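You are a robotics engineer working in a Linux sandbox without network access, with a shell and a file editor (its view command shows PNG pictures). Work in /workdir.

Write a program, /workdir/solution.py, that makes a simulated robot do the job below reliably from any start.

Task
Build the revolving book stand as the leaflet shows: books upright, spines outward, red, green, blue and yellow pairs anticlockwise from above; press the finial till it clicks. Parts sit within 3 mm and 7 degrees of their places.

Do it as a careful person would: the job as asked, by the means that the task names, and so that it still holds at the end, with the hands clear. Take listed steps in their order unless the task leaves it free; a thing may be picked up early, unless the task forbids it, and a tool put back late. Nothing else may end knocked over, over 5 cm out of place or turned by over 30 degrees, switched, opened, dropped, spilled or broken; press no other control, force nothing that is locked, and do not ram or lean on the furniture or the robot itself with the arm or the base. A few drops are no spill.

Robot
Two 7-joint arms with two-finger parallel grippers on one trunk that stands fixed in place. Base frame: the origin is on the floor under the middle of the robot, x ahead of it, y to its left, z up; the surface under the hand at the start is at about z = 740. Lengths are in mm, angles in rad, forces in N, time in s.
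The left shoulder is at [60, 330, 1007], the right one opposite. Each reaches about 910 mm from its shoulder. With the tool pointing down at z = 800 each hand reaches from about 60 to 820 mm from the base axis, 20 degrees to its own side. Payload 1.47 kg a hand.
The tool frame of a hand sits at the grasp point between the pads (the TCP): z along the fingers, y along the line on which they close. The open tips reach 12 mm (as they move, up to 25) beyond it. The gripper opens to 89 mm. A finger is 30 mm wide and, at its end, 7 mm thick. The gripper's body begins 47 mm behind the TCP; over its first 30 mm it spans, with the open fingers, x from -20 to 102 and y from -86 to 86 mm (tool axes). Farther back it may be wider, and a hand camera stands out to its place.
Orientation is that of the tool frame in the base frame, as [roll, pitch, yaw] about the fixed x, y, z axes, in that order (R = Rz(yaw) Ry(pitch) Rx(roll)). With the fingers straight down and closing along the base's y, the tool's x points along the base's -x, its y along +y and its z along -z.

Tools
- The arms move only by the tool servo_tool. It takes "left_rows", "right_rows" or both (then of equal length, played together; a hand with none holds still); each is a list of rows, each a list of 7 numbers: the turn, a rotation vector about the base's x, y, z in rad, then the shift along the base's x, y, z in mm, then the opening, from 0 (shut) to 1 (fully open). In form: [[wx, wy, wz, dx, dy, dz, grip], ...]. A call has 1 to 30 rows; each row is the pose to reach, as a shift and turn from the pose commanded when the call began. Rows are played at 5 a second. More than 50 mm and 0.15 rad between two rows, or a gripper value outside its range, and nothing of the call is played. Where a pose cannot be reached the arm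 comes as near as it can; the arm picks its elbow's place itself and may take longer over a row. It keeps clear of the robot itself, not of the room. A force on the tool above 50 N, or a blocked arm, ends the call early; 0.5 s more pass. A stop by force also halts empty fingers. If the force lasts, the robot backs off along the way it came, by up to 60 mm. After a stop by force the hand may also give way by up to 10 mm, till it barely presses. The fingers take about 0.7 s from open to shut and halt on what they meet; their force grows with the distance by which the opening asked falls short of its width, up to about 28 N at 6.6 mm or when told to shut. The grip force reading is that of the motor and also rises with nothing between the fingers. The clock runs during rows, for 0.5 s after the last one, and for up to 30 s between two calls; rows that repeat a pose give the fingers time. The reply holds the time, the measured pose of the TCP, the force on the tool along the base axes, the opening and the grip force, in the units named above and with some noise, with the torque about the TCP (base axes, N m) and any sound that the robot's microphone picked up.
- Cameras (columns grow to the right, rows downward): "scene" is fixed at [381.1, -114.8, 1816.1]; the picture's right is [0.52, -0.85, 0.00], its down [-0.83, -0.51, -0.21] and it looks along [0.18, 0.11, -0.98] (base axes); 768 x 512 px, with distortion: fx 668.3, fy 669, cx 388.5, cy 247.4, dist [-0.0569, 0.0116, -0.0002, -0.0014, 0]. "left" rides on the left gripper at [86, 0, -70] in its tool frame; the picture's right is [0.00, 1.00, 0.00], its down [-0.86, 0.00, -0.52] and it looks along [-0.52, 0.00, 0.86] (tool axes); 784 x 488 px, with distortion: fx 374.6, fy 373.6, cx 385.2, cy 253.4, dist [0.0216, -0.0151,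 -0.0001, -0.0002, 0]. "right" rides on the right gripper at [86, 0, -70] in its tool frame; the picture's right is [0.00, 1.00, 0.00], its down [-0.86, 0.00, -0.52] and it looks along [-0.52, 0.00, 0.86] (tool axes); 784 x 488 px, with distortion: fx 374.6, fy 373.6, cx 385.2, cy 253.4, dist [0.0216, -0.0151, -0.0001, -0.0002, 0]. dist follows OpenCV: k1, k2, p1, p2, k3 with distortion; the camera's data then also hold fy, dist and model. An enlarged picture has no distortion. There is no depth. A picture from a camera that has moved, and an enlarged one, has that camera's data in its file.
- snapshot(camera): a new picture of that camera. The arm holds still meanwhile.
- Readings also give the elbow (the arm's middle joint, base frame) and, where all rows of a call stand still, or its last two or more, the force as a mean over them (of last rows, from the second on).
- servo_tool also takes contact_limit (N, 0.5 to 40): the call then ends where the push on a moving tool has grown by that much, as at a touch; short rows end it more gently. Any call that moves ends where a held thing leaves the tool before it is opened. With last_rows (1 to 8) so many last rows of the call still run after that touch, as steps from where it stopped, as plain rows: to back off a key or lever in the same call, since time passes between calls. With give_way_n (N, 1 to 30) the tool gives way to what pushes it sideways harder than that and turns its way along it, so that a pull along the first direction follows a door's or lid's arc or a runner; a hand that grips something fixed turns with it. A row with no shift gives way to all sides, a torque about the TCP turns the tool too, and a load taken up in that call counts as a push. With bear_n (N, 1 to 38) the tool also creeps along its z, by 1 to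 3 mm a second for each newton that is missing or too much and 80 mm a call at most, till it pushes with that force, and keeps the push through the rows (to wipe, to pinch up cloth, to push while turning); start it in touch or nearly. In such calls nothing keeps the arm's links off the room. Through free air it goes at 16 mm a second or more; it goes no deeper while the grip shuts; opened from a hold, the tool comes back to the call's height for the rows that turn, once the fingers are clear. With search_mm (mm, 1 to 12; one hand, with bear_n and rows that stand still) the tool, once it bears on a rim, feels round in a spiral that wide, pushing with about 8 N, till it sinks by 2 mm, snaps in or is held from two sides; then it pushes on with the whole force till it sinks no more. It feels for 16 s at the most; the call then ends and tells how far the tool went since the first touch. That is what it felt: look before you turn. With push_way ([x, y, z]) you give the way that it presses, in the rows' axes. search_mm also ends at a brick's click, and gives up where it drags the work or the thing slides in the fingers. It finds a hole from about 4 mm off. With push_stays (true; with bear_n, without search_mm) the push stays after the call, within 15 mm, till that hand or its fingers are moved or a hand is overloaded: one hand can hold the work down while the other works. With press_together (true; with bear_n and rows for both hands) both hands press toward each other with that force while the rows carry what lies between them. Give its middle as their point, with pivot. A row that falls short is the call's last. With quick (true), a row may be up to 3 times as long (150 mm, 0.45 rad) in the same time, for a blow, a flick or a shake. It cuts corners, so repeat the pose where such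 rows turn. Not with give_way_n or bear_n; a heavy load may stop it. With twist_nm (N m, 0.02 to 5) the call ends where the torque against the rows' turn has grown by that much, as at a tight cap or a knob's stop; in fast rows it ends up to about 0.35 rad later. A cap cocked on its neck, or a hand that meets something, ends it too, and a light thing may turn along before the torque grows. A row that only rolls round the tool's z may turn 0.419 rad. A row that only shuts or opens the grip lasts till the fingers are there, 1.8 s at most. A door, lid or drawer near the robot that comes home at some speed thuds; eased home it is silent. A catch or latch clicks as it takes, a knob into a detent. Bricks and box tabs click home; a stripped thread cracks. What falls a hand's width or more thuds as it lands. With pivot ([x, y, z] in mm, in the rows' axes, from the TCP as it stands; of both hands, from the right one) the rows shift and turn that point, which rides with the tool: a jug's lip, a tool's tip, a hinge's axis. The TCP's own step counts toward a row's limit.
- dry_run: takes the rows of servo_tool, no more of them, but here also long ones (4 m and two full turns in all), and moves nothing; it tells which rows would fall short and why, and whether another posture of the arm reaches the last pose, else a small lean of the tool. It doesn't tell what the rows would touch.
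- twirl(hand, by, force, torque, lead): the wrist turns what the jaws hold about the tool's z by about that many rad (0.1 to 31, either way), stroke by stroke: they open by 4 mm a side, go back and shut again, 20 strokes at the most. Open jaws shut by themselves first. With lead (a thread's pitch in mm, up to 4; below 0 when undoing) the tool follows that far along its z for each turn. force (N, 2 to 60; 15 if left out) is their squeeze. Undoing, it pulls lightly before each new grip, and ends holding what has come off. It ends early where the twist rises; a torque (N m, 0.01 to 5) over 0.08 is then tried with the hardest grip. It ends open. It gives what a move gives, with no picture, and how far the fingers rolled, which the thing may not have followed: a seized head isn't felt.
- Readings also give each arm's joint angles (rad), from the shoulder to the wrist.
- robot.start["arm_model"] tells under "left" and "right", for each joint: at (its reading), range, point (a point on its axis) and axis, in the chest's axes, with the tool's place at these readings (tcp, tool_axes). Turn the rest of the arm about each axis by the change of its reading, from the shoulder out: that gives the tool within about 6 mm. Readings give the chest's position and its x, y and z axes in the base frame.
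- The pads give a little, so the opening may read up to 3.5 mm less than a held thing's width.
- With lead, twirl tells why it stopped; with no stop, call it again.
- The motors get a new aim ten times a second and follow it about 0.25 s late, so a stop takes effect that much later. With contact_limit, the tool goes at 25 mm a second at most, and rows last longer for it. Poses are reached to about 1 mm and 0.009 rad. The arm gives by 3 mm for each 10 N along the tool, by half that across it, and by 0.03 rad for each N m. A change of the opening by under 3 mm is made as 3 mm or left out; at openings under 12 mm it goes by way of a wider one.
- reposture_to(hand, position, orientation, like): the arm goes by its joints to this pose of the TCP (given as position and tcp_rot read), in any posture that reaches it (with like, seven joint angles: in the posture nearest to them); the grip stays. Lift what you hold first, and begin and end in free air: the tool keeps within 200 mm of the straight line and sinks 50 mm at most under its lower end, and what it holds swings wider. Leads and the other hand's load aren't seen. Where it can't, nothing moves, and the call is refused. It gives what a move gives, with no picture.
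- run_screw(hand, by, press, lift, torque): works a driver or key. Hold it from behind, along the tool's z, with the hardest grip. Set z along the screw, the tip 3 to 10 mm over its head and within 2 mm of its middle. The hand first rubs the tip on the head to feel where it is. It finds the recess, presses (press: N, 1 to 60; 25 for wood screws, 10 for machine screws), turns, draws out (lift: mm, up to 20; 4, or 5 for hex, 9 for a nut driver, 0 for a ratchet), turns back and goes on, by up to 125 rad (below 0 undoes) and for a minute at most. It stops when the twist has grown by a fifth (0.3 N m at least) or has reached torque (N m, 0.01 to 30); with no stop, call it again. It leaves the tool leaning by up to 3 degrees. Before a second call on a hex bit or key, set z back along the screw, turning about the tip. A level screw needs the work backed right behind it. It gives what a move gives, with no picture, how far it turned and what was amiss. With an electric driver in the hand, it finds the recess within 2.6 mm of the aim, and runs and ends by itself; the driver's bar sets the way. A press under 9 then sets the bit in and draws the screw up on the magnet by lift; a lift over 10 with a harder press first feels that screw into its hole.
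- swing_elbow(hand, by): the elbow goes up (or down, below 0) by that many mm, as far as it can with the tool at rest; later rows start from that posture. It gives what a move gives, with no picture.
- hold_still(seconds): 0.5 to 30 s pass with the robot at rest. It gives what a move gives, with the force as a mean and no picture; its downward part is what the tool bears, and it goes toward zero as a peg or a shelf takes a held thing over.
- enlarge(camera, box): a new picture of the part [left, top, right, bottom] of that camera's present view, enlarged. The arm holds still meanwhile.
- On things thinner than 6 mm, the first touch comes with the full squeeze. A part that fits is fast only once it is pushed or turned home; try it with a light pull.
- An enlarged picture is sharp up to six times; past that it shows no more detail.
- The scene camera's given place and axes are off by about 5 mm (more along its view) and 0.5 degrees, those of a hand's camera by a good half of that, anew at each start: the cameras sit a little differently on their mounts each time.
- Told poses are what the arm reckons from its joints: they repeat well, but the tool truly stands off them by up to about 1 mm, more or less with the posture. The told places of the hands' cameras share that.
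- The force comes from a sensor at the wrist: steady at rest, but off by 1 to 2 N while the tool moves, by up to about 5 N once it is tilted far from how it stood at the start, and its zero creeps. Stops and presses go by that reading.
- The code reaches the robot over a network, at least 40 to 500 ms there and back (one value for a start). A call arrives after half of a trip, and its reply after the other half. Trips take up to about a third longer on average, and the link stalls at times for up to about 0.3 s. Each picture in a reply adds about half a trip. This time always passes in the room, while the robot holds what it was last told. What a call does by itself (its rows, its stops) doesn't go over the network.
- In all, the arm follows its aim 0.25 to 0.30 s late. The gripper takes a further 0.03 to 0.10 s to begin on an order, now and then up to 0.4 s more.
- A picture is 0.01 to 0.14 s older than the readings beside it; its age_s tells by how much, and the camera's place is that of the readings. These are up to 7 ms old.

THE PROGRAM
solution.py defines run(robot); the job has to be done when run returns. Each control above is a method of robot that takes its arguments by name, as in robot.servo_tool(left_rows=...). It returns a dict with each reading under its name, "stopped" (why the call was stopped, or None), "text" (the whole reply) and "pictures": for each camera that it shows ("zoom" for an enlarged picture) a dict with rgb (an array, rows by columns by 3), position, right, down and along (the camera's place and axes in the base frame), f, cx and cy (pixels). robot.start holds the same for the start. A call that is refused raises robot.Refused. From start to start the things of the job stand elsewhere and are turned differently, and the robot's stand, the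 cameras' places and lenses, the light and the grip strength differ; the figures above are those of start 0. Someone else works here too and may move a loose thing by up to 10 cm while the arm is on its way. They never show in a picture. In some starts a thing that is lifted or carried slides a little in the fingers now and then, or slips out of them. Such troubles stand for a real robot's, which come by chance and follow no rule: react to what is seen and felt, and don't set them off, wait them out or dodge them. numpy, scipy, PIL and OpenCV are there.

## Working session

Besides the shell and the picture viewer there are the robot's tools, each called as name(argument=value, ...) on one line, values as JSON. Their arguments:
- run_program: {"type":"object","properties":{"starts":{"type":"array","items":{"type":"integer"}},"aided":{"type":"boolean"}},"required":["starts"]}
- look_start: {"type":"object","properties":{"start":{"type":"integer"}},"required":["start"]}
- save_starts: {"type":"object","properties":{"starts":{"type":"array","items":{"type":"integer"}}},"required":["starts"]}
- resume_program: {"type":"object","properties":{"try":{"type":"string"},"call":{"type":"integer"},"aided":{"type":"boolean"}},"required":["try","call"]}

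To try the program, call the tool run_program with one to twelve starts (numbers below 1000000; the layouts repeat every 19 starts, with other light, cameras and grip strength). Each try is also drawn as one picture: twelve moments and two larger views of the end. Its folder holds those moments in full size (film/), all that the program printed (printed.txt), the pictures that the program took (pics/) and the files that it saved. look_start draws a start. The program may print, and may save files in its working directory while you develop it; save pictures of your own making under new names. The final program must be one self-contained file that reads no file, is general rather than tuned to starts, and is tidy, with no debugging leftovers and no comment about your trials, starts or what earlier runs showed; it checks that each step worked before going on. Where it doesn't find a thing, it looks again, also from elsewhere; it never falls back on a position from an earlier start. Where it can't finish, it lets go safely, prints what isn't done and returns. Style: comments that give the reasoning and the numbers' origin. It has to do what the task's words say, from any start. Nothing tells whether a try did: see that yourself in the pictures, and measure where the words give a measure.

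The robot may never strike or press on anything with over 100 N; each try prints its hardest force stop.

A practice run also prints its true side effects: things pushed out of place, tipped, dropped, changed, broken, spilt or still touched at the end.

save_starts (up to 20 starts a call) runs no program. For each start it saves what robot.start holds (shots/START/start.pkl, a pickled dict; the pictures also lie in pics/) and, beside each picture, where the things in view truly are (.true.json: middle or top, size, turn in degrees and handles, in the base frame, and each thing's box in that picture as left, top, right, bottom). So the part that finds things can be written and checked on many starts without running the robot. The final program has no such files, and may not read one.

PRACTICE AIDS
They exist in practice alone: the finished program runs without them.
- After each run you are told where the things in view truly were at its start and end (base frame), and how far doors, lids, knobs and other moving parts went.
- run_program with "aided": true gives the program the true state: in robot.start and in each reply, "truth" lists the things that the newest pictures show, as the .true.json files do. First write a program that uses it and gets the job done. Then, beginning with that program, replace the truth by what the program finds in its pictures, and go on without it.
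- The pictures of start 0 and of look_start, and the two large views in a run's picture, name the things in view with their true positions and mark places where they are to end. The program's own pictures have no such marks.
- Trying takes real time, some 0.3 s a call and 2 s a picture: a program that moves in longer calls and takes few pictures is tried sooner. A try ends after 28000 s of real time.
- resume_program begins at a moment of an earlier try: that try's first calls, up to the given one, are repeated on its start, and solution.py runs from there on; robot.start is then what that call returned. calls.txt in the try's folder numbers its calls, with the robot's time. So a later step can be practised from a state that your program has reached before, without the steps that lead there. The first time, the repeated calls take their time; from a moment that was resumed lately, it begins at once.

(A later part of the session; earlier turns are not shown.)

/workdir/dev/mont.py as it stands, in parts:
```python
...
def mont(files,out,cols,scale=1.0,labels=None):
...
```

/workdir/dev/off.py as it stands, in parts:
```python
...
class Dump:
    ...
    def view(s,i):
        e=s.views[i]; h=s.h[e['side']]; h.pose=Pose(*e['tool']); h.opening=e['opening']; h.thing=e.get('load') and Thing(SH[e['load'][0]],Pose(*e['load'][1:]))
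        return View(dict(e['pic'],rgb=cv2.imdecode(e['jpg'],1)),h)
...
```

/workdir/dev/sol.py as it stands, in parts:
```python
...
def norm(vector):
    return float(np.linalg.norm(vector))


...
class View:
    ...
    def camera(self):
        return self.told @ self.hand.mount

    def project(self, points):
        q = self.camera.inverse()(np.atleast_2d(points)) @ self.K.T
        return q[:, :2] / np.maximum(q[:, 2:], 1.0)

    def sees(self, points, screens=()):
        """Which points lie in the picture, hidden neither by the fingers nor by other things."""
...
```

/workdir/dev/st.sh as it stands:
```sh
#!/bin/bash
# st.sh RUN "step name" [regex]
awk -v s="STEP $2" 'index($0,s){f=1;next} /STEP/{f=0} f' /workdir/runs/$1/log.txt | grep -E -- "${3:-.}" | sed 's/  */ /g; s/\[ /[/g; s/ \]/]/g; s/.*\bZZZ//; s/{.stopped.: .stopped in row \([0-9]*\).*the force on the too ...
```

View /workdir/runs/038_start127/film.png

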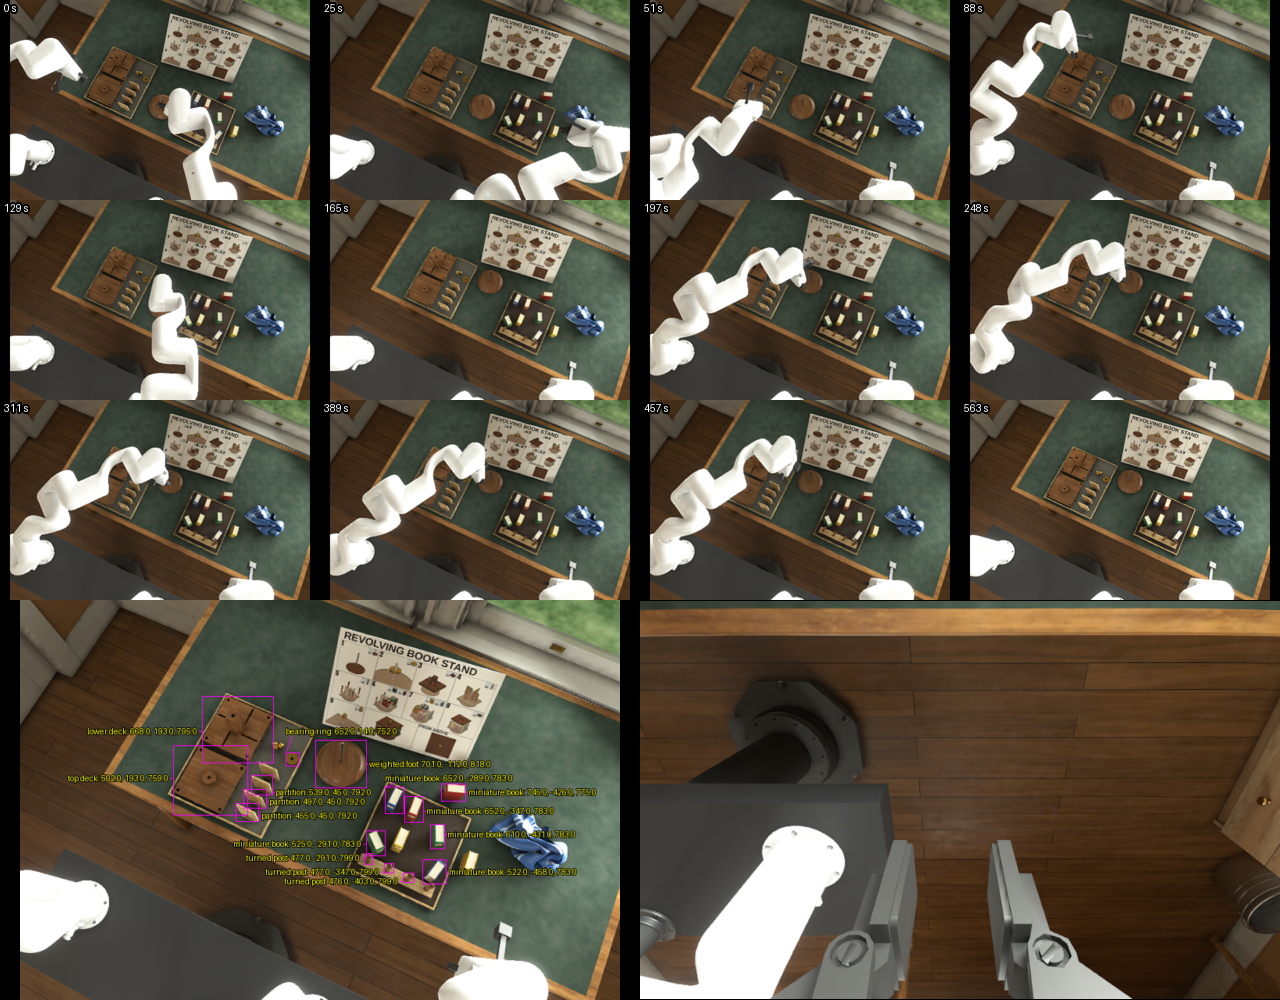

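```bash
cd /workdir && W=230 dev/st.sh 038_start129 "post 3" 'PRINT|PICK|STEP|RESTOCK|SEE_LOAD' | head -30;  W=230 dev/st.sh 038_start129 "post 4" 'PRINT|PICK|STEP|RESTOCK|SEE_LOAD' | head -50
```

```text
331 469 PICK post [379.59 -353.03 750.02] yaw -0.00 lean [0.33 0.64] up [-0.01 -0.01 1.] bottom 750.00 grasp [380.14 -351.97 844.96] yaw -120.00 lean [-0.33 -0.64] w 13.00 room 15.00 cost 0.00 set 0.00
340 482 PRINT post 3,attempt 1: the post slipped out of the fingers
348 494 RESTOCK missing [] 3 post [400. -196. 744.] -88 up [-0.99 0. 0.13]; post [380. -296. 751.] 0; blue book [554. -238. 750.] 178; yellow book [447. -482. 740.] -167; yellow book [463. -295. 748.] -179; red book [555. -295. 74
353 512 PICK post [380.5 -296.82 750.02] yaw -0.00 lean [-0.6 0.26] up [0.01 -0. 1.] bottom 750.00 grasp [379.5 -296.39 844.96] yaw -30.00 lean [0.6 -0.26] w 13.00 room 15.00 cost 0.00 set 0.00
366 532 SEE_LOAD post n 28 moved [-0.07 0.13 0.03] [-0.12 -0.03 0.]
369 534 SEE_LOAD post n 28 moved [0.09 0.12 0.04] [-0.09 0.06 0.]
384 549 PRINT post 4,attempt 1: the post is not where it was seen
393 562 RESTOCK missing [('post',None)] 3 blue book [554. -238. 750.] 178; yellow book [447. -482. 740.] -167; yellow book [463. -296. 748.] -179; red book [555. -295. 748.] -177; blue book [463. -411. 747.] -178; green book [463.
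403 605 RESTOCK missing [('post',None)] 3 blue book [554. -238. 750.] 178; yellow book [447. -483. 740.] -167; yellow book [463. -296. 749.] -179; red book [555. -295. 749.] -177; blue book [463. -411. 748.] -178; green book [463.
418 639 RESTOCK missing [('post',None)] 3 blue book [554. -238. 750.] 178; yellow book [447. -483. 740.] -167; yellow book [463. -296. 749.] -179; red book [555. -295. 749.] -177; blue book [463. -411. 748.] -178; green book [463.
420 656 PRINT post 4,attempt 2: no post is in sight
431 674 RESTOCK missing [('post',None)] 3 blue book [554. -238. 750.] 178; yellow book [447. -483. 740.] -167; yellow book [463. -295. 748.] -179; red book [555. -295. 749.] -177; blue book [463. -411. 748.] -178; green book [463.
444 722 RESTOCK missing [('post',None)] 3 blue book [555. -238. 748.] 178; yellow book [447. -482. 740.] -167; yellow book [463. -295. 749.] -178; red book [555. -295. 749.] -177; blue book [463. -411. 748.] -178; green book [463.
459 757 RESTOCK missing [('post',None)] 3 blue book [555. -238. 748.] 178; yellow book [447. -482. 740.] -167; yellow book [463. -295. 749.] -178; red book [555. -295. 749.] -177; blue book [463. -411. 748.] -178; green book [463.
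461 775 PRINT post 4,attempt 3: no post is in sight
470 790 RESTOCK missing [] 3 post [350. -381. 746.] 89 up [-1. 0. 0.04]; blue book [555. -238. 748.] 178; yellow book [447. -482. 740.] -167; yellow book [463. -296. 748.] -179; red book [555. -295. 749.] -177; blue book [463. -41
472 822 PRINT post 4,attempt 4: the post is not where it was seen
481 834 RESTOCK missing [] 3 post [352. -317. 760.] -89 up [-1. 0. -0.03]; blue book [555. -238. 748.] 178; yellow book [447. -482. 740.] -167; yellow book [463. -296. 748.] -179; red book [555. -295. 749.] -177; blue book [463. -
485 855 PRINT post 4,attempt 5: the post is not where it was seen
494 868 RESTOCK missing [('post',None)] 3 blue book [555. -238. 748.] 178; yellow book [447. -482. 740.] -167; yellow book [463. -296. 748.] -179; red book [555. -295. 749.] -177; blue book [463. -411. 748.] -178; green book [462.
505 896 RESTOCK missing [('post',None)] 3 blue book [555. -238. 748.] 178; yellow book [447. -482. 740.] -167; yellow book [463. -295. 749.] -178; red book [555. -295. 748.] -177; blue book [463. -412. 748.] -178; green book [463.
520 932 RESTOCK missing [('post',None)] 3 blue book [555. -238. 748.] 178; yellow book [447. -482. 740.] -167; yellow book [463. -295. 749.] -178; red book [555. -295. 748.] -177; blue book [463. -412. 748.] -178; green book [463.
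522 950 PRINT post 4,attempt 6: no post is in sight
532 965 RESTOCK missing [('post',None)] 3 blue book [555. -238. 748.] 178; yellow book [447. -482. 740.] -167; yellow book [463. -295. 749.] -178; red book [555. -295. 748.] -177; blue book [463. -412. 748.] -178; green book [463.
547 998 RESTOCK missing [('post',None)] 3 blue book [555. -238. 748.] 179; yellow book [447. -482. 741.] -166; yellow book [463. -296. 749.] -179; red book [555. -295. 749.] -176; blue book [463. -411. 749.] -178; green book [463.
566 1042 RESTOCK missing [('post',None)] 3 blue book [555. -238. 748.] 179; yellow book [447. -482. 741.] -166; yellow book [463. -296. 749.] -179; red book [555. -295. 749.] -176; blue book [463. -411. 749.] -178; green book [463
568 1060 PRINT post 4,attempt 7: no post is in sight
578 1077 RESTOCK missing [('post',None)] 3 blue book [555. -238. 748.] 179; yellow book [447. -482. 741.] -166; yellow book [463. -296. 749.] -179; red book [555. -295. 749.] -176; blue book [463. -411. 749.] -178; green book [463
590 1106 RESTOCK missing [('post',None)] 3 blue book [555. -237. 749.] 178; yellow book [447. -482. 740.] -167; yellow book [463. -295. 748.] -178; red book [555. -295. 749.] -177; blue book [463. -411. 748.] -178; green book [463
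607 1143 RESTOCK missing [('post',None)] 3 blue book [555. -237. 749.] 178; yellow book [447. -482. 740.] -167; yellow book [463. -295. 748.] -178; red book [555. -295. 749.] -177; blue book [463. -411. 748.] -178; green book [463
609 1162 PRINT post 4,attempt 8: no post is in sight
618 1176 RESTOCK missing [('post',None)] 3 blue book [555. -237. 749.] 178; yellow book [447. -482. 740.] -167; yellow book [463. -295. 748.] -178; red book [555. -295. 749.] -177; blue book [463. -411. 748.] -178; green book [463
630 1205 RESTOCK missing [('post',None)] 3 blue book [555. -237. 749.] 179; yellow book [447. -483. 740.] -166; yellow book [463. -295. 748.] -179; red book [555. -295. 748.] -177; blue book [463. -411. 747.] -178; green book [463
647 1243 RESTOCK missing [('post',None)] 3 blue book [555. -237. 749.] 179; yellow book [447. -483. 740.] -166; yellow book [463. -295. 748.] -179; red book [555. -295. 748.] -177; blue book [463. -411. 747.] -178; green book [463
649 1261 PRINT post 4,attempt 9: no post is in sight
658 1275 RESTOCK missing [('post',None)] 3 blue book [555. -237. 749.] 179; yellow book [447. -483. 740.] -166; yellow book [463. -295. 748.] -179; red book [555. -295. 748.] -177; blue book [463. -411. 747.] -178; green book [463
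671 1307 RESTOCK missing [('post',None)] 3 blue book [556. -238. 747.] 178; yellow book [448. -483. 741.] -167; yellow book [463. -296. 750.] -179; red book [554. -296. 750.] -177; blue book [463. -411. 749.] -178; green book [463
688 1347 RESTOCK missing [('post',None)] 3 blue book [556. -238. 747.] 178; yellow book [448. -483. 741.] -167; yellow book [463. -296. 750.] -179; red book [554. -296. 750.] -177; blue book [463. -411. 749.] -178; green book [463
690 1367 PRINT post 4,attempt 10: no post is in sight
699 1383 RESTOCK missing [('post',None)] 3 blue book [556. -238. 747.] 178; yellow book [448. -483. 741.] -167; yellow book [463. -296. 750.] -179; red book [554. -296. 750.] -177; blue book [463. -411. 749.] -178; green book [463
708 1409 RESTOCK missing [('post',None)] 3 blue book [556. -238. 748.] 179; yellow book [447. -483. 739.] -166; yellow book [463. -295. 748.] -179; red book [555. -295. 748.] -177; blue book [463. -411. 748.] -178; green book [463
721 1444 RESTOCK missing [('post',None)] 3 blue book [556. -238. 748.] 179; yellow book [447. -483. 739.] -166; yellow book [463. -295. 748.] -179; red book [555. -295. 748.] -177; blue book [463. -411. 748.] -178; green book [463
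723 1464 PRINT post 4,attempt 11: no post is in sight
733 1479 RESTOCK missing [('post',None)] 3 blue book [556. -238. 748.] 179; yellow book [447. -483. 739.] -166; yellow book [463. -295. 748.] -179; red book [555. -295. 748.] -177; blue book [463. -411. 748.] -178; green book [463
745 1511 RESTOCK missing [('post',None)] 3 blue book [555. -238. 749.] 178; yellow book [447. -482. 740.] -167; yellow book [463. -295. 749.] -179; red book [555. -295. 749.] -177; blue book [463. -411. 748.] -178; green book [463
760 1551 RESTOCK missing [('post',None)] 3 blue book [555. -238. 749.] 178; yellow book [447. -482. 740.] -167; yellow book [463. -295. 749.] -179; red book [555. -295. 749.] -177; blue book [463. -411. 748.] -178; green book [463
762 1572 PRINT post 4,attempt 12: no post is in sight
762 1572 PRINT Not done: post 4,red book 1,red book 2,green book 1,green book 2,blue book 1,blue book 2,yellow book 1,yellow book 2,checking the posts,checking yellow book 2,checking yellow book 1,checking blue book 2,checking blu
```

View /workdir/runs/038_start129/film.png

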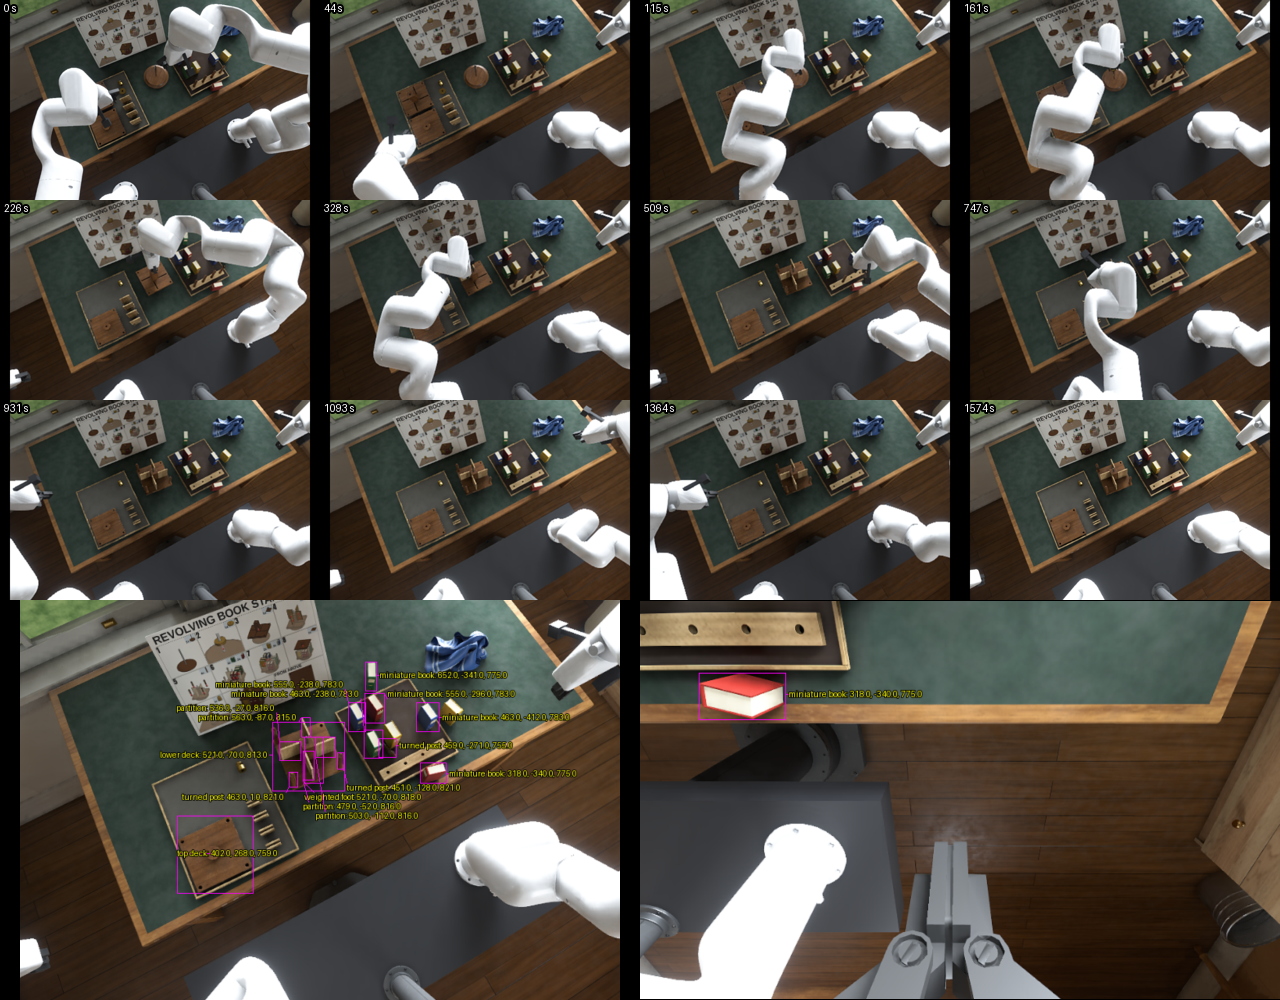

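```bash
cd /workdir && cat dev/ov.py; cat dev/off.py; ls -la runs/038_start129/dump.pkl runs/038_start133/dump.pkl runs/038_start135/dump.pkl; ls runs/038_start129/pics | sed -n '60,130p' | tr '\n' ' '
```

```text
"""ov.py RUN cols size fit[:viewpos]...  (or vN for a plain view) -> dev/a.png"""
from off import *
D=Dump(sys.argv[1]); out=[];lab=[]; size=int(sys.argv[3])
for a in sys.argv[4:]:
    if a[0]=='v': v=D.view(int(a[1:])); out.append(cv2.resize(v.rgb,None,fx=size/488,fy=size/488,interpolation=cv2.INTER_AREA)); lab.append(a); continue
    f=D.fits[int(a.split(':')[0])]; vs=f['views'] if ':' not in a else [f['views'][int(a.split(':')[1])]]
    for i in vs: out.append(crop(D.view(i),SH[f['shape']],Pose(*f['pose']),size)); lab.append('%s v%d %.2f'%(a,i,f['support']))
mont(out,'/workdir/dev/a.png',int(sys.argv[2]),1,lab)
import sys,pickle,glob,time; sys.path.insert(0,'/workdir/dev')
from sol import *; from mont import mont
np.set_printoptions(precision=2,suppress=True,linewidth=170)
CAM=Pose([86,0,-70],np.array([[0,1,0],[-np.cos(.5431),0,-np.sin(.5431)],[-np.sin(.5431),0,np.cos(.5431)]]).T)
class FH:
    def __init__(s): s.mount=Pose(); s.balance=np.ones(3); s.opening=0; s.pose=Pose(); s.thing=None
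def mkview(pic,h=None,opening=0):
    h=h or FH(); h.opening=opening; v=View(pic,h); v.tool=v.told@CAM.inverse(); return v
def overlay(v,items,k=1,crop=None):
    img=cv2.resize(v.rgb,None,fx=k,fy=k,interpolation=cv2.INTER_CUBIC); U=[]
    for shape,pose in items:
        X=pose(shape.outline(pose.inverse()(v.camera.p))[:,:3]); X=X[v.sees(X)]
        for u in v.project(X):
            U.append(u); cv2.circle(img,tuple(np.round(((u+.5)*k-.5)*16).astype(int).tolist()),12,(255,0,255),-1,cv2.LINE_AA,4)
    if crop and U:
        c=((np.min(U,0)+np.max(U,0))/2*k).astype(int); x,y=np.clip(c-crop//2,0,np.array(img.shape[1::-1])-crop); img=img[y:y+crop,x:x+crop]
    return img
def score(samples,pose,views,sig=0.2):
    """mean edge strength near samples (callable eye->samples)"""
    tot=[]
    for v in views:
        class S: outline=staticmethod(samples)
        e=Edges(S,pose,v,np.zeros(6),np.zeros(3),())
        w=np.hypot(.6,sig*v.K[0,0]/norm(pose.p-v.camera.p))
        if len(e.points): tot.append((e.strengths/(1+(e.offsets/w)**2)).max(1))
    return np.concatenate(tot).mean()
import sol
SH={s.name:s for s in vars(sol).values() if isinstance(s,Shape)}
class Dump:
    def __init__(s,run):
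        s.dir=glob.glob('/workdir/runs/'+(run if 'start' in run else run+'_*'))[0]
        d=pickle.load(open(s.dir+'/dump.pkl','rb')); s.views,s.fits=d['views'],d['fits']; s.h={}; s.d=d
        for k in d['mount']: s.h[k]=FH(); s.h[k].mount=Pose(*d['mount'][k]); s.h[k].balance=d['balance'][k]; s.h[k].side=k
    def view(s,i):
        e=s.views[i]; h=s.h[e['side']]; h.pose=Pose(*e['tool']); h.opening=e['opening']; h.thing=e.get('load') and Thing(SH[e['load'][0]],Pose(*e['load'][1:]))
        return View(dict(e['pic'],rgb=cv2.imdecode(e['jpg'],1)),h)
    def args(s,k):
        f=s.fits[k]
        return dict(shape=SH[f['shape']],guess=Pose(*f['guess']),views=[s.view(i) for i in f['views']],spread=f['spread'],about=f['about'],screens=[Thing(SH[n],Pose(p,R)) for n,p,R in f['screens']])
def crop(v,shape,pose,size):
    X=pose(shape.outline(pose.inverse()(v.camera.p))[:,:3]); X=X[v.sees(X)]; U=v.project(X)
    if not len(U): return cv2.resize(v.rgb,(size,size))
    c=(U.min(0)+U.max(0))/2; k=size/((U.max(0)-U.min(0)).max()*1.15+10)
    img=cv2.warpAffine(v.rgb,np.array([[k,0,size/2-k*c[0]],[0,k,size/2-k*c[1]]]),(size,size),flags=cv2.INTER_CUBIC)
    for u in (U-c)*k+size/2: cv2.circle(img,tuple(np.round(u*16).astype(int).tolist()),12,(255,0,255),-1,cv2.LINE_AA,4)
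    return img
def load_ck(path):
    import types,io
    m=types.ModuleType('_ck'); sys.modules['_ck']=m
    for c in (Job,Hand,View,Pose,Thing,Grasp,Table): setattr(m,c.__name__,c)
    def vset(s,d):
        s.__dict__.update(d); s.rgb=cv2.imdecode(d['rgb'],1); s.smooth=cv2.GaussianBlur(s.rgb.astype(np.float32),(0,0),0.9); s.masks={}
    View.__setstate__=vset
    S={s.name:s for s in (FOOT,RING,LOWER_DECK,TOP_DECK,PARTITION,POST,FINIAL,BOOK,LEAFLET,*TRAYS)}
    class U(pickle.Unpickler):
        def persistent_load(s,i): return None if i=='robot' else S[i]
    return U(open(path,'rb')).load()[0]
-rw-r--r-- 1 agent agent 40291539 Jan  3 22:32 runs/038_start129/dump.pkl
-rw-r--r-- 1 agent agent 58851765 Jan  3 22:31 runs/038_start133/dump.pkl
-rw-r--r-- 1 agent agent 55581222 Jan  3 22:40 runs/038_start135/dump.pkl
137_zoom.png 146_zoom.json 146_zoom.png 152_right.json 152_right.png 155_right.json 155_right.png 159_right.json 159_right.png 164_right.json 164_right.png 168_right.json 168_right.png 173_right.json 173_right.png 177_right.json 177_right.png 179_right.json 179_right.png 182_right.json 182_right.png 187_zoom.json 187_zoom.png 190_zoom.json 190_zoom.png 194_zoom.json 194_zoom.png 202_zoom.json 202_zoom.png 203_zoom.json 203_zoom.png 205_zoom.json 205_zoom.png 206_zoom.json 206_zoom.png 214_zoom.json 214_zoom.png 216_zoom.json 216_zoom.png 219_zoom.json 219_zoom.png 223_zoom.json 223_zoom.png 232_zoom.json 232_zoom.png 233_zoom.json 233_zoom.png 235_zoom.json 235_zoom.png 236_zoom.json 236_zoom.png 247_zoom.json 247_zoom.png 249_zoom.json 249_zoom.png 252_zoom.json 252_zoom.png 256_zoom.json 256_zoom.png 265_zoom.json 265_zoom.png 266_zoom.json 266_zoom.png 268_zoom.json 268_zoom.png 269_zoom.json 269_zoom.png 280_zoom.json 280_zoom.png 282_zoom.json 282_zoom.png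 
```

```bash
cd /workdir && cat src/16_find.py
```

```text
# ---------------------------------------------------------------------------------------------
# Finding things anywhere on the table. Colour masks are laid out as plans at the height of a
# part's top; only what truly lies at that height coincides in pictures from several places.
# ---------------------------------------------------------------------------------------------

# Points, from a book's middle, on the three sides that show its pages.
PAGES = np.vstack([grid((-18, 0, 17), (-6, 6), (-35, 35)), grid((-25,), (-6, 6), (-28, 0, 28))])


class Plan:
    """A grid over all of the table that the arms reach; rows run along x."""

    CELL, LOW, SHAPE = 1.5, np.array([190.0, -760.0]), (506, 880)

    def __init__(self, views, screens=(), area=1):
        self.views, self.area = views, area
        self.clear = [view.clear_of(screens) for view in views]

    @classmethod
    def place(cls, cells):
        return cls.LOW + cls.CELL * np.asarray(cells)

    @classmethod
    def warp(cls, view, z):
        """The map from cells at a height to a view's pixels."""
        return view.K @ view.camera.R.T @ np.c_[[0, cls.CELL, 0], [cls.CELL, 0, 0], at_height(cls.LOW, z) - view.camera.p]

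    def stack(self, colour, heights):
        """For each view: where the colour shows at all these heights, and where that is in sight."""
        least = np.array([np.min([cv2.warpPerspective(np.dstack([view.mask(colour), clear]), self.warp(view, z),
                                                      self.SHAPE[::-1], flags=cv2.INTER_LINEAR | cv2.WARP_INVERSE_MAP)
                                  for z in heights], axis=0) for view, clear in zip(self.views, self.clear)])
        return least[..., 0] * least[..., 1], least[..., 1]

    def layer(self, colour, *heights):
        """The share of the views that show the colour; what only one view covers counts less."""
        shown, seen = self.stack(colour, heights)
        return shown.sum(0) / np.maximum(seen.sum(0), 1.7)

    def match(self, terms, radius, yaws=(0.0,)):
        """The best score and yaw in each cell. A term is a layer and a function of x and y in the
        part's frame that tells where the layer should be set and where it should not."""
        half = int(radius / self.CELL)
        x, y = np.mgrid[-half:half + 1, -half:half + 1] * self.CELL
        best, best_yaw = np.full(self.SHAPE, -9.0, np.float32), np.zeros(self.SHAPE)
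        for yaw in yaws:
            score, (c, s) = 0, (np.cos(yaw), np.sin(yaw))
            for layer, pattern in terms:
                inside, outside = pattern(c * x + s * y, c * y - s * x)
                kernel = (inside / inside.sum() - outside / outside.sum()) / len(terms)
                score = score + cv2.filter2D(layer, -1, kernel.astype(np.float32), borderType=cv2.BORDER_CONSTANT)
            best_yaw[score > best] = yaw
            best = np.maximum(best, score)
        return best, best_yaw

    def peaks(self, matches, least, apart, most):
        """The best scores with their poses; `matches` holds a match for each height of rest."""
        levels = list(matches)
        scores = np.array([matches[z][0] for z in levels]) * self.area
        rows, columns = np.indices(self.SHAPE)
        found = []
        while len(found) < most and scores.max() > least:
            level, i, j = np.unravel_index(scores.argmax(), scores.shape)
            place, yaw = at_height(self.place((i, j)), levels[level]), matches[levels[level]][1][i, j]
            found.append((float(scores.max()), upright(place, yaw)))
            scores[:, np.hypot(rows - i, columns - j) < apart / self.CELL] = -9
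        return found


def disc(radius, gap, rim):
    return lambda x, y: (np.hypot(x, y) < radius, abs(np.hypot(x, y) - radius - gap - rim / 2) < rim / 2)


def oblong(half_x, half_y, gap, rim):
    def pattern(x, y):
        out = np.maximum(abs(x) - half_x, abs(y) - half_y)
        return out < 0, (out > gap) & (out < gap + rim)
    return pattern


def corner_holes(x, y):
    return disc(4, 2, 3)(abs(x) - HOLE_AT, abs(y) - HOLE_AT)


def slots(x, y):
    four = [oblong(25, 2.5, 2, 4)(a - SLOT_AT[0], b - SLOT_AT[1]) for a, b in ((x, y), (y, -x), (-x, -y), (-y, x))]
    return np.any(four, axis=0)


def find_foot(plan):
    return plan.peaks({TABLE: plan.match([(plan.layer("wood", TABLE + 10), disc(68, 4, 9))], 84)}, 0.45, 80, 2)


def find_deck(plan, thickness, levels, marks):
    matches = {}
    for z in levels:
        dark = plan.layer("dark", z + thickness)
        terms = [(plan.layer("wood", z + thickness), oblong(74, 74, 3, 6))] + [(dark, mark) for mark in marks]
        matches[z] = plan.match(terms, 118, np.radians(np.arange(-45, 45, 2.5)))
    return plan.peaks(matches, 0.3, 100, 3)


def find_lower_deck(plan):
    return find_deck(plan, PLATE, [TRAY - 3, DECK_SEAT], [corner_holes, slots])


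def find_top_deck(plan):
    return find_deck(plan, TOP_PLATE, [TRAY - 3, POST_TIPS], [corner_holes])


def find_ring(plan):
    return plan.peaks({z: plan.match([(plan.layer("brass", z + RING_HEIGHT), disc(17, 3, 4))], 26)
                       for z in (TABLE, TRAY, TABLE + FOOT_HEIGHT)}, 0.35, 25, 4)


def find_finial(plan):
    return plan.peaks({z: plan.match([(plan.layer("brass", z + 11), disc(11, 9, 5))], 27)
                       for z in (TABLE, TRAY)}, 0.25, 25, 8)


def find_partitions(plan):
    layer = plan.layer("pale", *(TRAY + np.array([15, 40, 65, 87])))
    return plan.peaks({TRAY: plan.match([(layer, oblong(25, 2.3, 3, 6))], 38, np.radians(np.arange(0, 180, 4)))},
                      0.35, 30, 6)


def find_posts(plan):
    layer = plan.layer("wood", *(TRAY + np.array([16, 35, 55, 75, 90])))
    return plan.peaks({TRAY + 2: plan.match([(layer, disc(5, 5, 6))], 18)}, 0.4, 25, 6)


def find_books(plan):
    return plan.peaks({z: plan.match([(plan.layer("white", z + 69), oblong(22, 9.5, 1.5, 4))], 34,
                                     np.radians(np.arange(0, 180, 5))) for z in (TABLE, TRAY)}, 0.4, 24, 12)


def votes_map(view, colour, known, rivals, area):
    """1 where a picture shows a colour that no known thing accounts for, -1 where it does not, and
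    0 where that tells nothing, as a known thing or one of the `rivals` colours may be in front."""
    on_table = cv2.warpPerspective(area, Plan.warp(view, TABLE), view.size)
    unclaimed = view.clear_of([thing for thing in known if {colour, "any"} & set(thing.colours)])
    absent = 1 - np.max([view.mask(name) for name in {colour, *rivals}], axis=0)
    votes = view.mask(colour) * unclaimed * on_table - absent * view.clear_of(known)
    return np.pad(cv2.GaussianBlur(votes, (0, 0), 2)[1:-1, 1:-1], 1)


def patches(thing):
    """A thing's colours, each with points about its middle that show it, the ways these face, and
    how much it says to see that colour. Pages in shade are as grey as the tray."""
    shape = thing.shape
    if shape is not BOOK:
        points = 0.9 * (shape.cloud[Fit.DICE.permutation(len(shape.cloud))[:50]] - shape.middle)
        return [(shape.colour, points, 0 * points, 1)]
    bound = np.vstack([grid((-21, -7, 7, 21), (-12, 12), (-31, -10, 10, 31)), grid((25,), (-8, 8), (-31, 0, 31))])
    return [(colour, points, np.trunc(points / (25, 12, 35)), worth)
            for colour, points, worth in ((thing.cover, bound, 1), ("grey", PAGES, 0.4))]


def halo_of(shape):
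    """Points about a shape's middle that lie 12 mm outside it."""
    return grid(*[(-1, 0, 1)] * 3)[::2] * (shape.size / 2 + 12)


def find_fallen(thing, views, known, rivals, area):
    """Poses of a thing that may lie anyhow: it has to fill, and stay inside, its colour's patch in
    every view. Random poses are tried where the patches meet, and the best are bred on."""
    parts, dice = patches(thing), Fit.DICE
    maps = [[worth * votes_map(view, colour, known, rivals, area) for colour, _, _, worth in parts]
            for view in views]
    halo = halo_of(thing.shape)

    def votes(view, layer, points):
        u, v = np.clip(view.project(points.reshape(-1, 3)) + 0.5, 0, np.subtract(view.size, 1)).astype(int).T
        return layer[v, u].reshape(points.shape[:-1])

    def rate(middles, turns):
        total = count = spill = 0
        for view, layers in zip(views, maps):
            eyes = np.einsum("ni,nij->nj", view.camera.p - middles, turns)
            for layer, (_, points, normals, _) in zip(layers, parts):
                facing = eyes @ normals.T >= 40 * abs(normals).sum(1)
                total += (votes(view, layer, middles[:, None] + points @ turns.transpose(0, 2, 1)) * facing).sum(1)
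                count += facing.sum(1)
            spill += np.maximum(votes(view, layers[0], middles[:, None] + halo @ turns.transpose(0, 2, 1)), 0).mean(1)
        sunk = np.maximum(TABLE - middles[:, 2] - (turns[:, 2] @ parts[0][1].T).min(1), 0)
        return total / count - 0.5 * spill / len(views) - 0.02 * sunk

    cells = Plan.place(4 * np.argwhere(area[::4, ::4]))
    space = np.vstack([np.c_[cells, np.full(len(cells), TABLE + z)] for z in (4, 12, 22, 34, 47, 65, 90, 125)])
    cast = np.array([[votes(view, layer, space) for layer in layers] for view, layers in zip(views, maps)], float)
    promise = np.maximum(cast.max(1).sum(0) - 0.7, 0) ** 3 * (cast[:, 0].max(0) > 0.5)
    if not promise.any():
        return []
    count = 6000
    squarely = Rotation.create_group("O").as_matrix()[dice.integers(24, size=count)]
    turns = turn(dice.normal(size=(count, 3)) * dice.random((count, 1)) ** 2) @ turn(
        UP * dice.uniform(0, 2 * PI, (count, 1))) @ squarely
    middles = dice.choice(space, count, p=promise / promise.sum())
    scores, found = rate(middles, turns), []
    for _ in range(30):
        middle, R = middles[scores.argmax()], turns[scores.argmax()]
        # Later picks are steered toward other places.
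        scores[scores.argmax()] = -9
        scores -= 0.02 * (np.linalg.norm(middles - middle, axis=1) < 40)
        for size in (1, 1, 0.7, 0.5, 0.35, 0.25, 0.15, 0.1):
            steps = np.vstack([np.zeros(6), dice.normal(size=(100, 6))]) * size
            brood = middle + 7 * steps[:, :3], turn(0.25 * steps[:, 3:]) @ R
            rated = rate(*brood)
            middle, R = (trials[rated.argmax()] for trials in brood)
        found.append((rated.max(), Pose(middle - R @ thing.shape.middle, R)))
    kept = []
    for score, pose in sorted(found, key=lambda pair: -pair[0]):
        middle = pose(thing.shape.middle)
        if score > 0.1 and sum(norm(other(thing.shape.middle) - middle) < 100 for _, other in kept) < 10:
            # Colour leaves the lean open by some 20 degrees, and most things end flat on a face.
            flat = nudged(pose, np.r_[0, 0, 0, thing.at(pose).slant], thing.shape.middle)
            kept += [(0.4 + 0.5 * score, pose), (0.4 + 0.5 * score, flat)]
    return kept[:24]


def shown_on(thing, name, points, views, screens):
    """The mean of a mask over those of a thing's own points that are in sight; NaN if few are."""
    shown = np.concatenate([view.shows(name, thing.pose(points), [thing, *screens]) for view in views])
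    return shown.mean() if len(shown) > 5 else np.nan


def cover_of(book, views, screens):
    """A cover's face takes on the tint of its neighbours, so its edges count as much."""
    faces = grid(np.linspace(-20, 20, 9), (-11.7, 11.7), (20, 35, 45, 55, 62))
    edges = np.vstack([grid(np.linspace(-20, 20, 9), (-11.2, 11.2), (0, 70)),
                       grid((-25.1,), (-11.2, 11.2), np.linspace(5, 65, 9))])
    share, cover = max((np.nansum([shown_on(book, name, points, views, screens) for points in (faces, edges)])
                        + 0.35 * (name == book.cover), name) for name in PAIRS)
    return cover if share > 0.3 else None


def cloth_evidence(book, views, screens):
    """The blue cloth has a book's colour and edges enough, but that colour also shows all round it
    and where the pages would be. On a book it shows at under a fifth and a half of those points."""
    return sum(np.fmax(shown_on(book, book.cover, points + BOOK.middle, views, screens) - usual, 0)
               for points, usual in ((halo_of(BOOK), 0.2), (PAGES * (1, 0.2, 1), 0.5)))


def spine_evidence(book, views, screens):
    """Above zero if the +x end is the spine: that end is bound in the covers' colour, while the
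    other shows the pages. Both are sampled equally far from the pages' middle at x = -1.1.
    A book that lies flat shows its ends too slantwise to tell."""
    end = np.vstack([grid((23.6, 24.4, 25.2), np.linspace(-6, 6, 7), (69.7 if book.pose.R[2, 2] > 0 else 0.3,)),
                     grid((26.3,), np.linspace(-6, 6, 5), (5, 31, 39, 65))])
    spine, fore = (shown_on(book, book.cover, end * (side, 1, 1) - (1.1, 0, 0), views, screens) for side in (1, -1))
    return (np.nan_to_num(spine, nan=0.4) - np.nan_to_num(fore, nan=0.4)) * (1 - abs(book.pose.R[2, 1]))


def label_is_low(book, views, screens):
    """The label is 0.8 to 1.3 lighter than the spine, on the scale of the "paper" map."""
    low, middle, high = (shown_on(book, "paper", grid((25.2,), np.linspace(-6, 6, 5), z + np.linspace(-4, 4, 4)),
                                  views, screens) for z in (18, 35, 52))
    return low > middle + 0.35 and low > high + 0.35


def lying_finial(middle, yaw):
    """The finial on its side; `middle` is on the surface."""
    return upright(middle, yaw) @ Pose([-14, 0, 12.4], turn([0, PI / 2 + FINIAL_DROOP, 0]))


def leaflet_foot(x, y):
    out = np.maximum(-x, abs(y) - 211)
    return (out < 0) & (x < 50), (out > 3) & (out < 20) & (x < 50)


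class Table:
    """What stays put: the top's extent, and the leaflet's board and the two trays, each of which
    leaves an oblong gap of its own size in the felt."""

    def __init__(self, views):
        plan = Plan(views)
        felt = plan.stack("felt", [TABLE])[0].max(0)
        self.felt = np.uint8(cv2.medianBlur(felt, 5) > 0.5)
        wide = cv2.erode(np.uint8(plan.layer("felt", TABLE) > 0.5), np.ones((15, 15), np.uint8))
        hull = cv2.convexHull(cv2.findNonZero(cv2.dilate(wide, np.ones((21, 21), np.uint8))))
        self.area = cv2.fillConvexPoly(np.zeros(Plan.SHAPE, np.float32), hull, 1)
        self.fixtures, gaps = [], self.area * (1 - felt)
        for shape in (LEAFLET, *TRAYS):
            pattern, lean = (leaflet_foot, LEAFLET_LEAN) if shape is LEAFLET else (oblong(*shape.size[:2] / 2, 2, 8), 0)
            match = plan.match([(gaps, pattern)], 242, np.radians(np.arange(-21, 22, 1.5)))
            for _, pose in plan.peaks({TABLE: match}, 0.5, 100, 1):
                self.fixtures.append(Thing(shape, pose @ Pose(R=turn([0, lean, 0]))))
                cells = (self.fixtures[-1].cloud[:, :2] - Plan.LOW) / Plan.CELL
                cv2.fillConvexPoly(gaps, cv2.convexHull(np.int32(cells[:, ::-1])), 0)
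        self.boards = [fixture for fixture in self.fixtures if fixture.shape is LEAFLET]
        self.racked = [Thing(shape, fixture.pose @ seat) for fixture in self.fixtures
                       for shape, seat in RACKED.get(fixture.shape, [])]

    def spots(self, foot=None):
        """Places 6 mm apart, and how far each is from anything but bare felt. Wherever the foot has
        stood there is felt under it."""
        places = Plan.place(np.dstack(np.indices(Plan.SHAPE)))
        if foot:
            self.felt |= np.linalg.norm(places - foot.pose.p[:2], axis=2) < 75
        bare = cv2.distanceTransform(np.pad(self.felt[1:-1, 1:-1], 1), cv2.DIST_L2, 5)[::4, ::4].ravel() * Plan.CELL
        return np.c_[places[::4, ::4].reshape(-1, 2), np.full(len(bare), TABLE)], bare
```

```bash
cd /workdir/dev && export OMP_NUM_THREADS=1 OPENBLAS_NUM_THREADS=1 && grep -n "^348 \|^393 \|^403 \|^431 \|^444 " ../runs/038_start129/log.txt | grep "fit#" | awk '{print $1,$4,$5,$6,$7,$8}' | cut -d: -f2 | uniq -c | head -20; python3 - <<'E'
from off import *
D=Dump('038_start129'); X=np.array([459,-271,755.]); out=[];lab=[]
for i,e in enumerate(D.views):
    if i<78: continue
    v=D.view(i)
    if v.sees(X[None])[0] and e['side']=='right':
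        u=v.project(X[None])[0]; k=2.2*400/ (v.K[0,0]/norm(X-v.camera.p)*400)
        out.append(cv2.warpAffine(v.rgb,np.array([[k,0,150-k*u[0]],[0,k,150-k*u[1]]]),(300,300),flags=cv2.INTER_CUBIC)); lab.append(str(i))
    if len(out)>=20: break
mont(out,'a.png',5,1,lab)
E
```

```text
      5 348 book [90, 91, 92, 93]
     35 348 post [90, 91, 92, 93]
      1 393 lower deck [103, 104, 105,
     56 393 post [103, 104, 105, 106]
      3 393 book [103, 104, 105, 106]
     21 393 post [103, 104, 105, 106]
      8 403 book [107, 108, 109, 110]
     36 403 post [107, 108, 109, 110]
      1 431 lower deck [115, 116, 117,
     56 431 post [115, 116, 117, 118]
      3 431 book [115, 116, 117, 118]
     33 431 post [115, 116, 117, 118]
      8 444 book [119, 120, 121, 122]
     38 444 post [119, 120, 121, 122]
```

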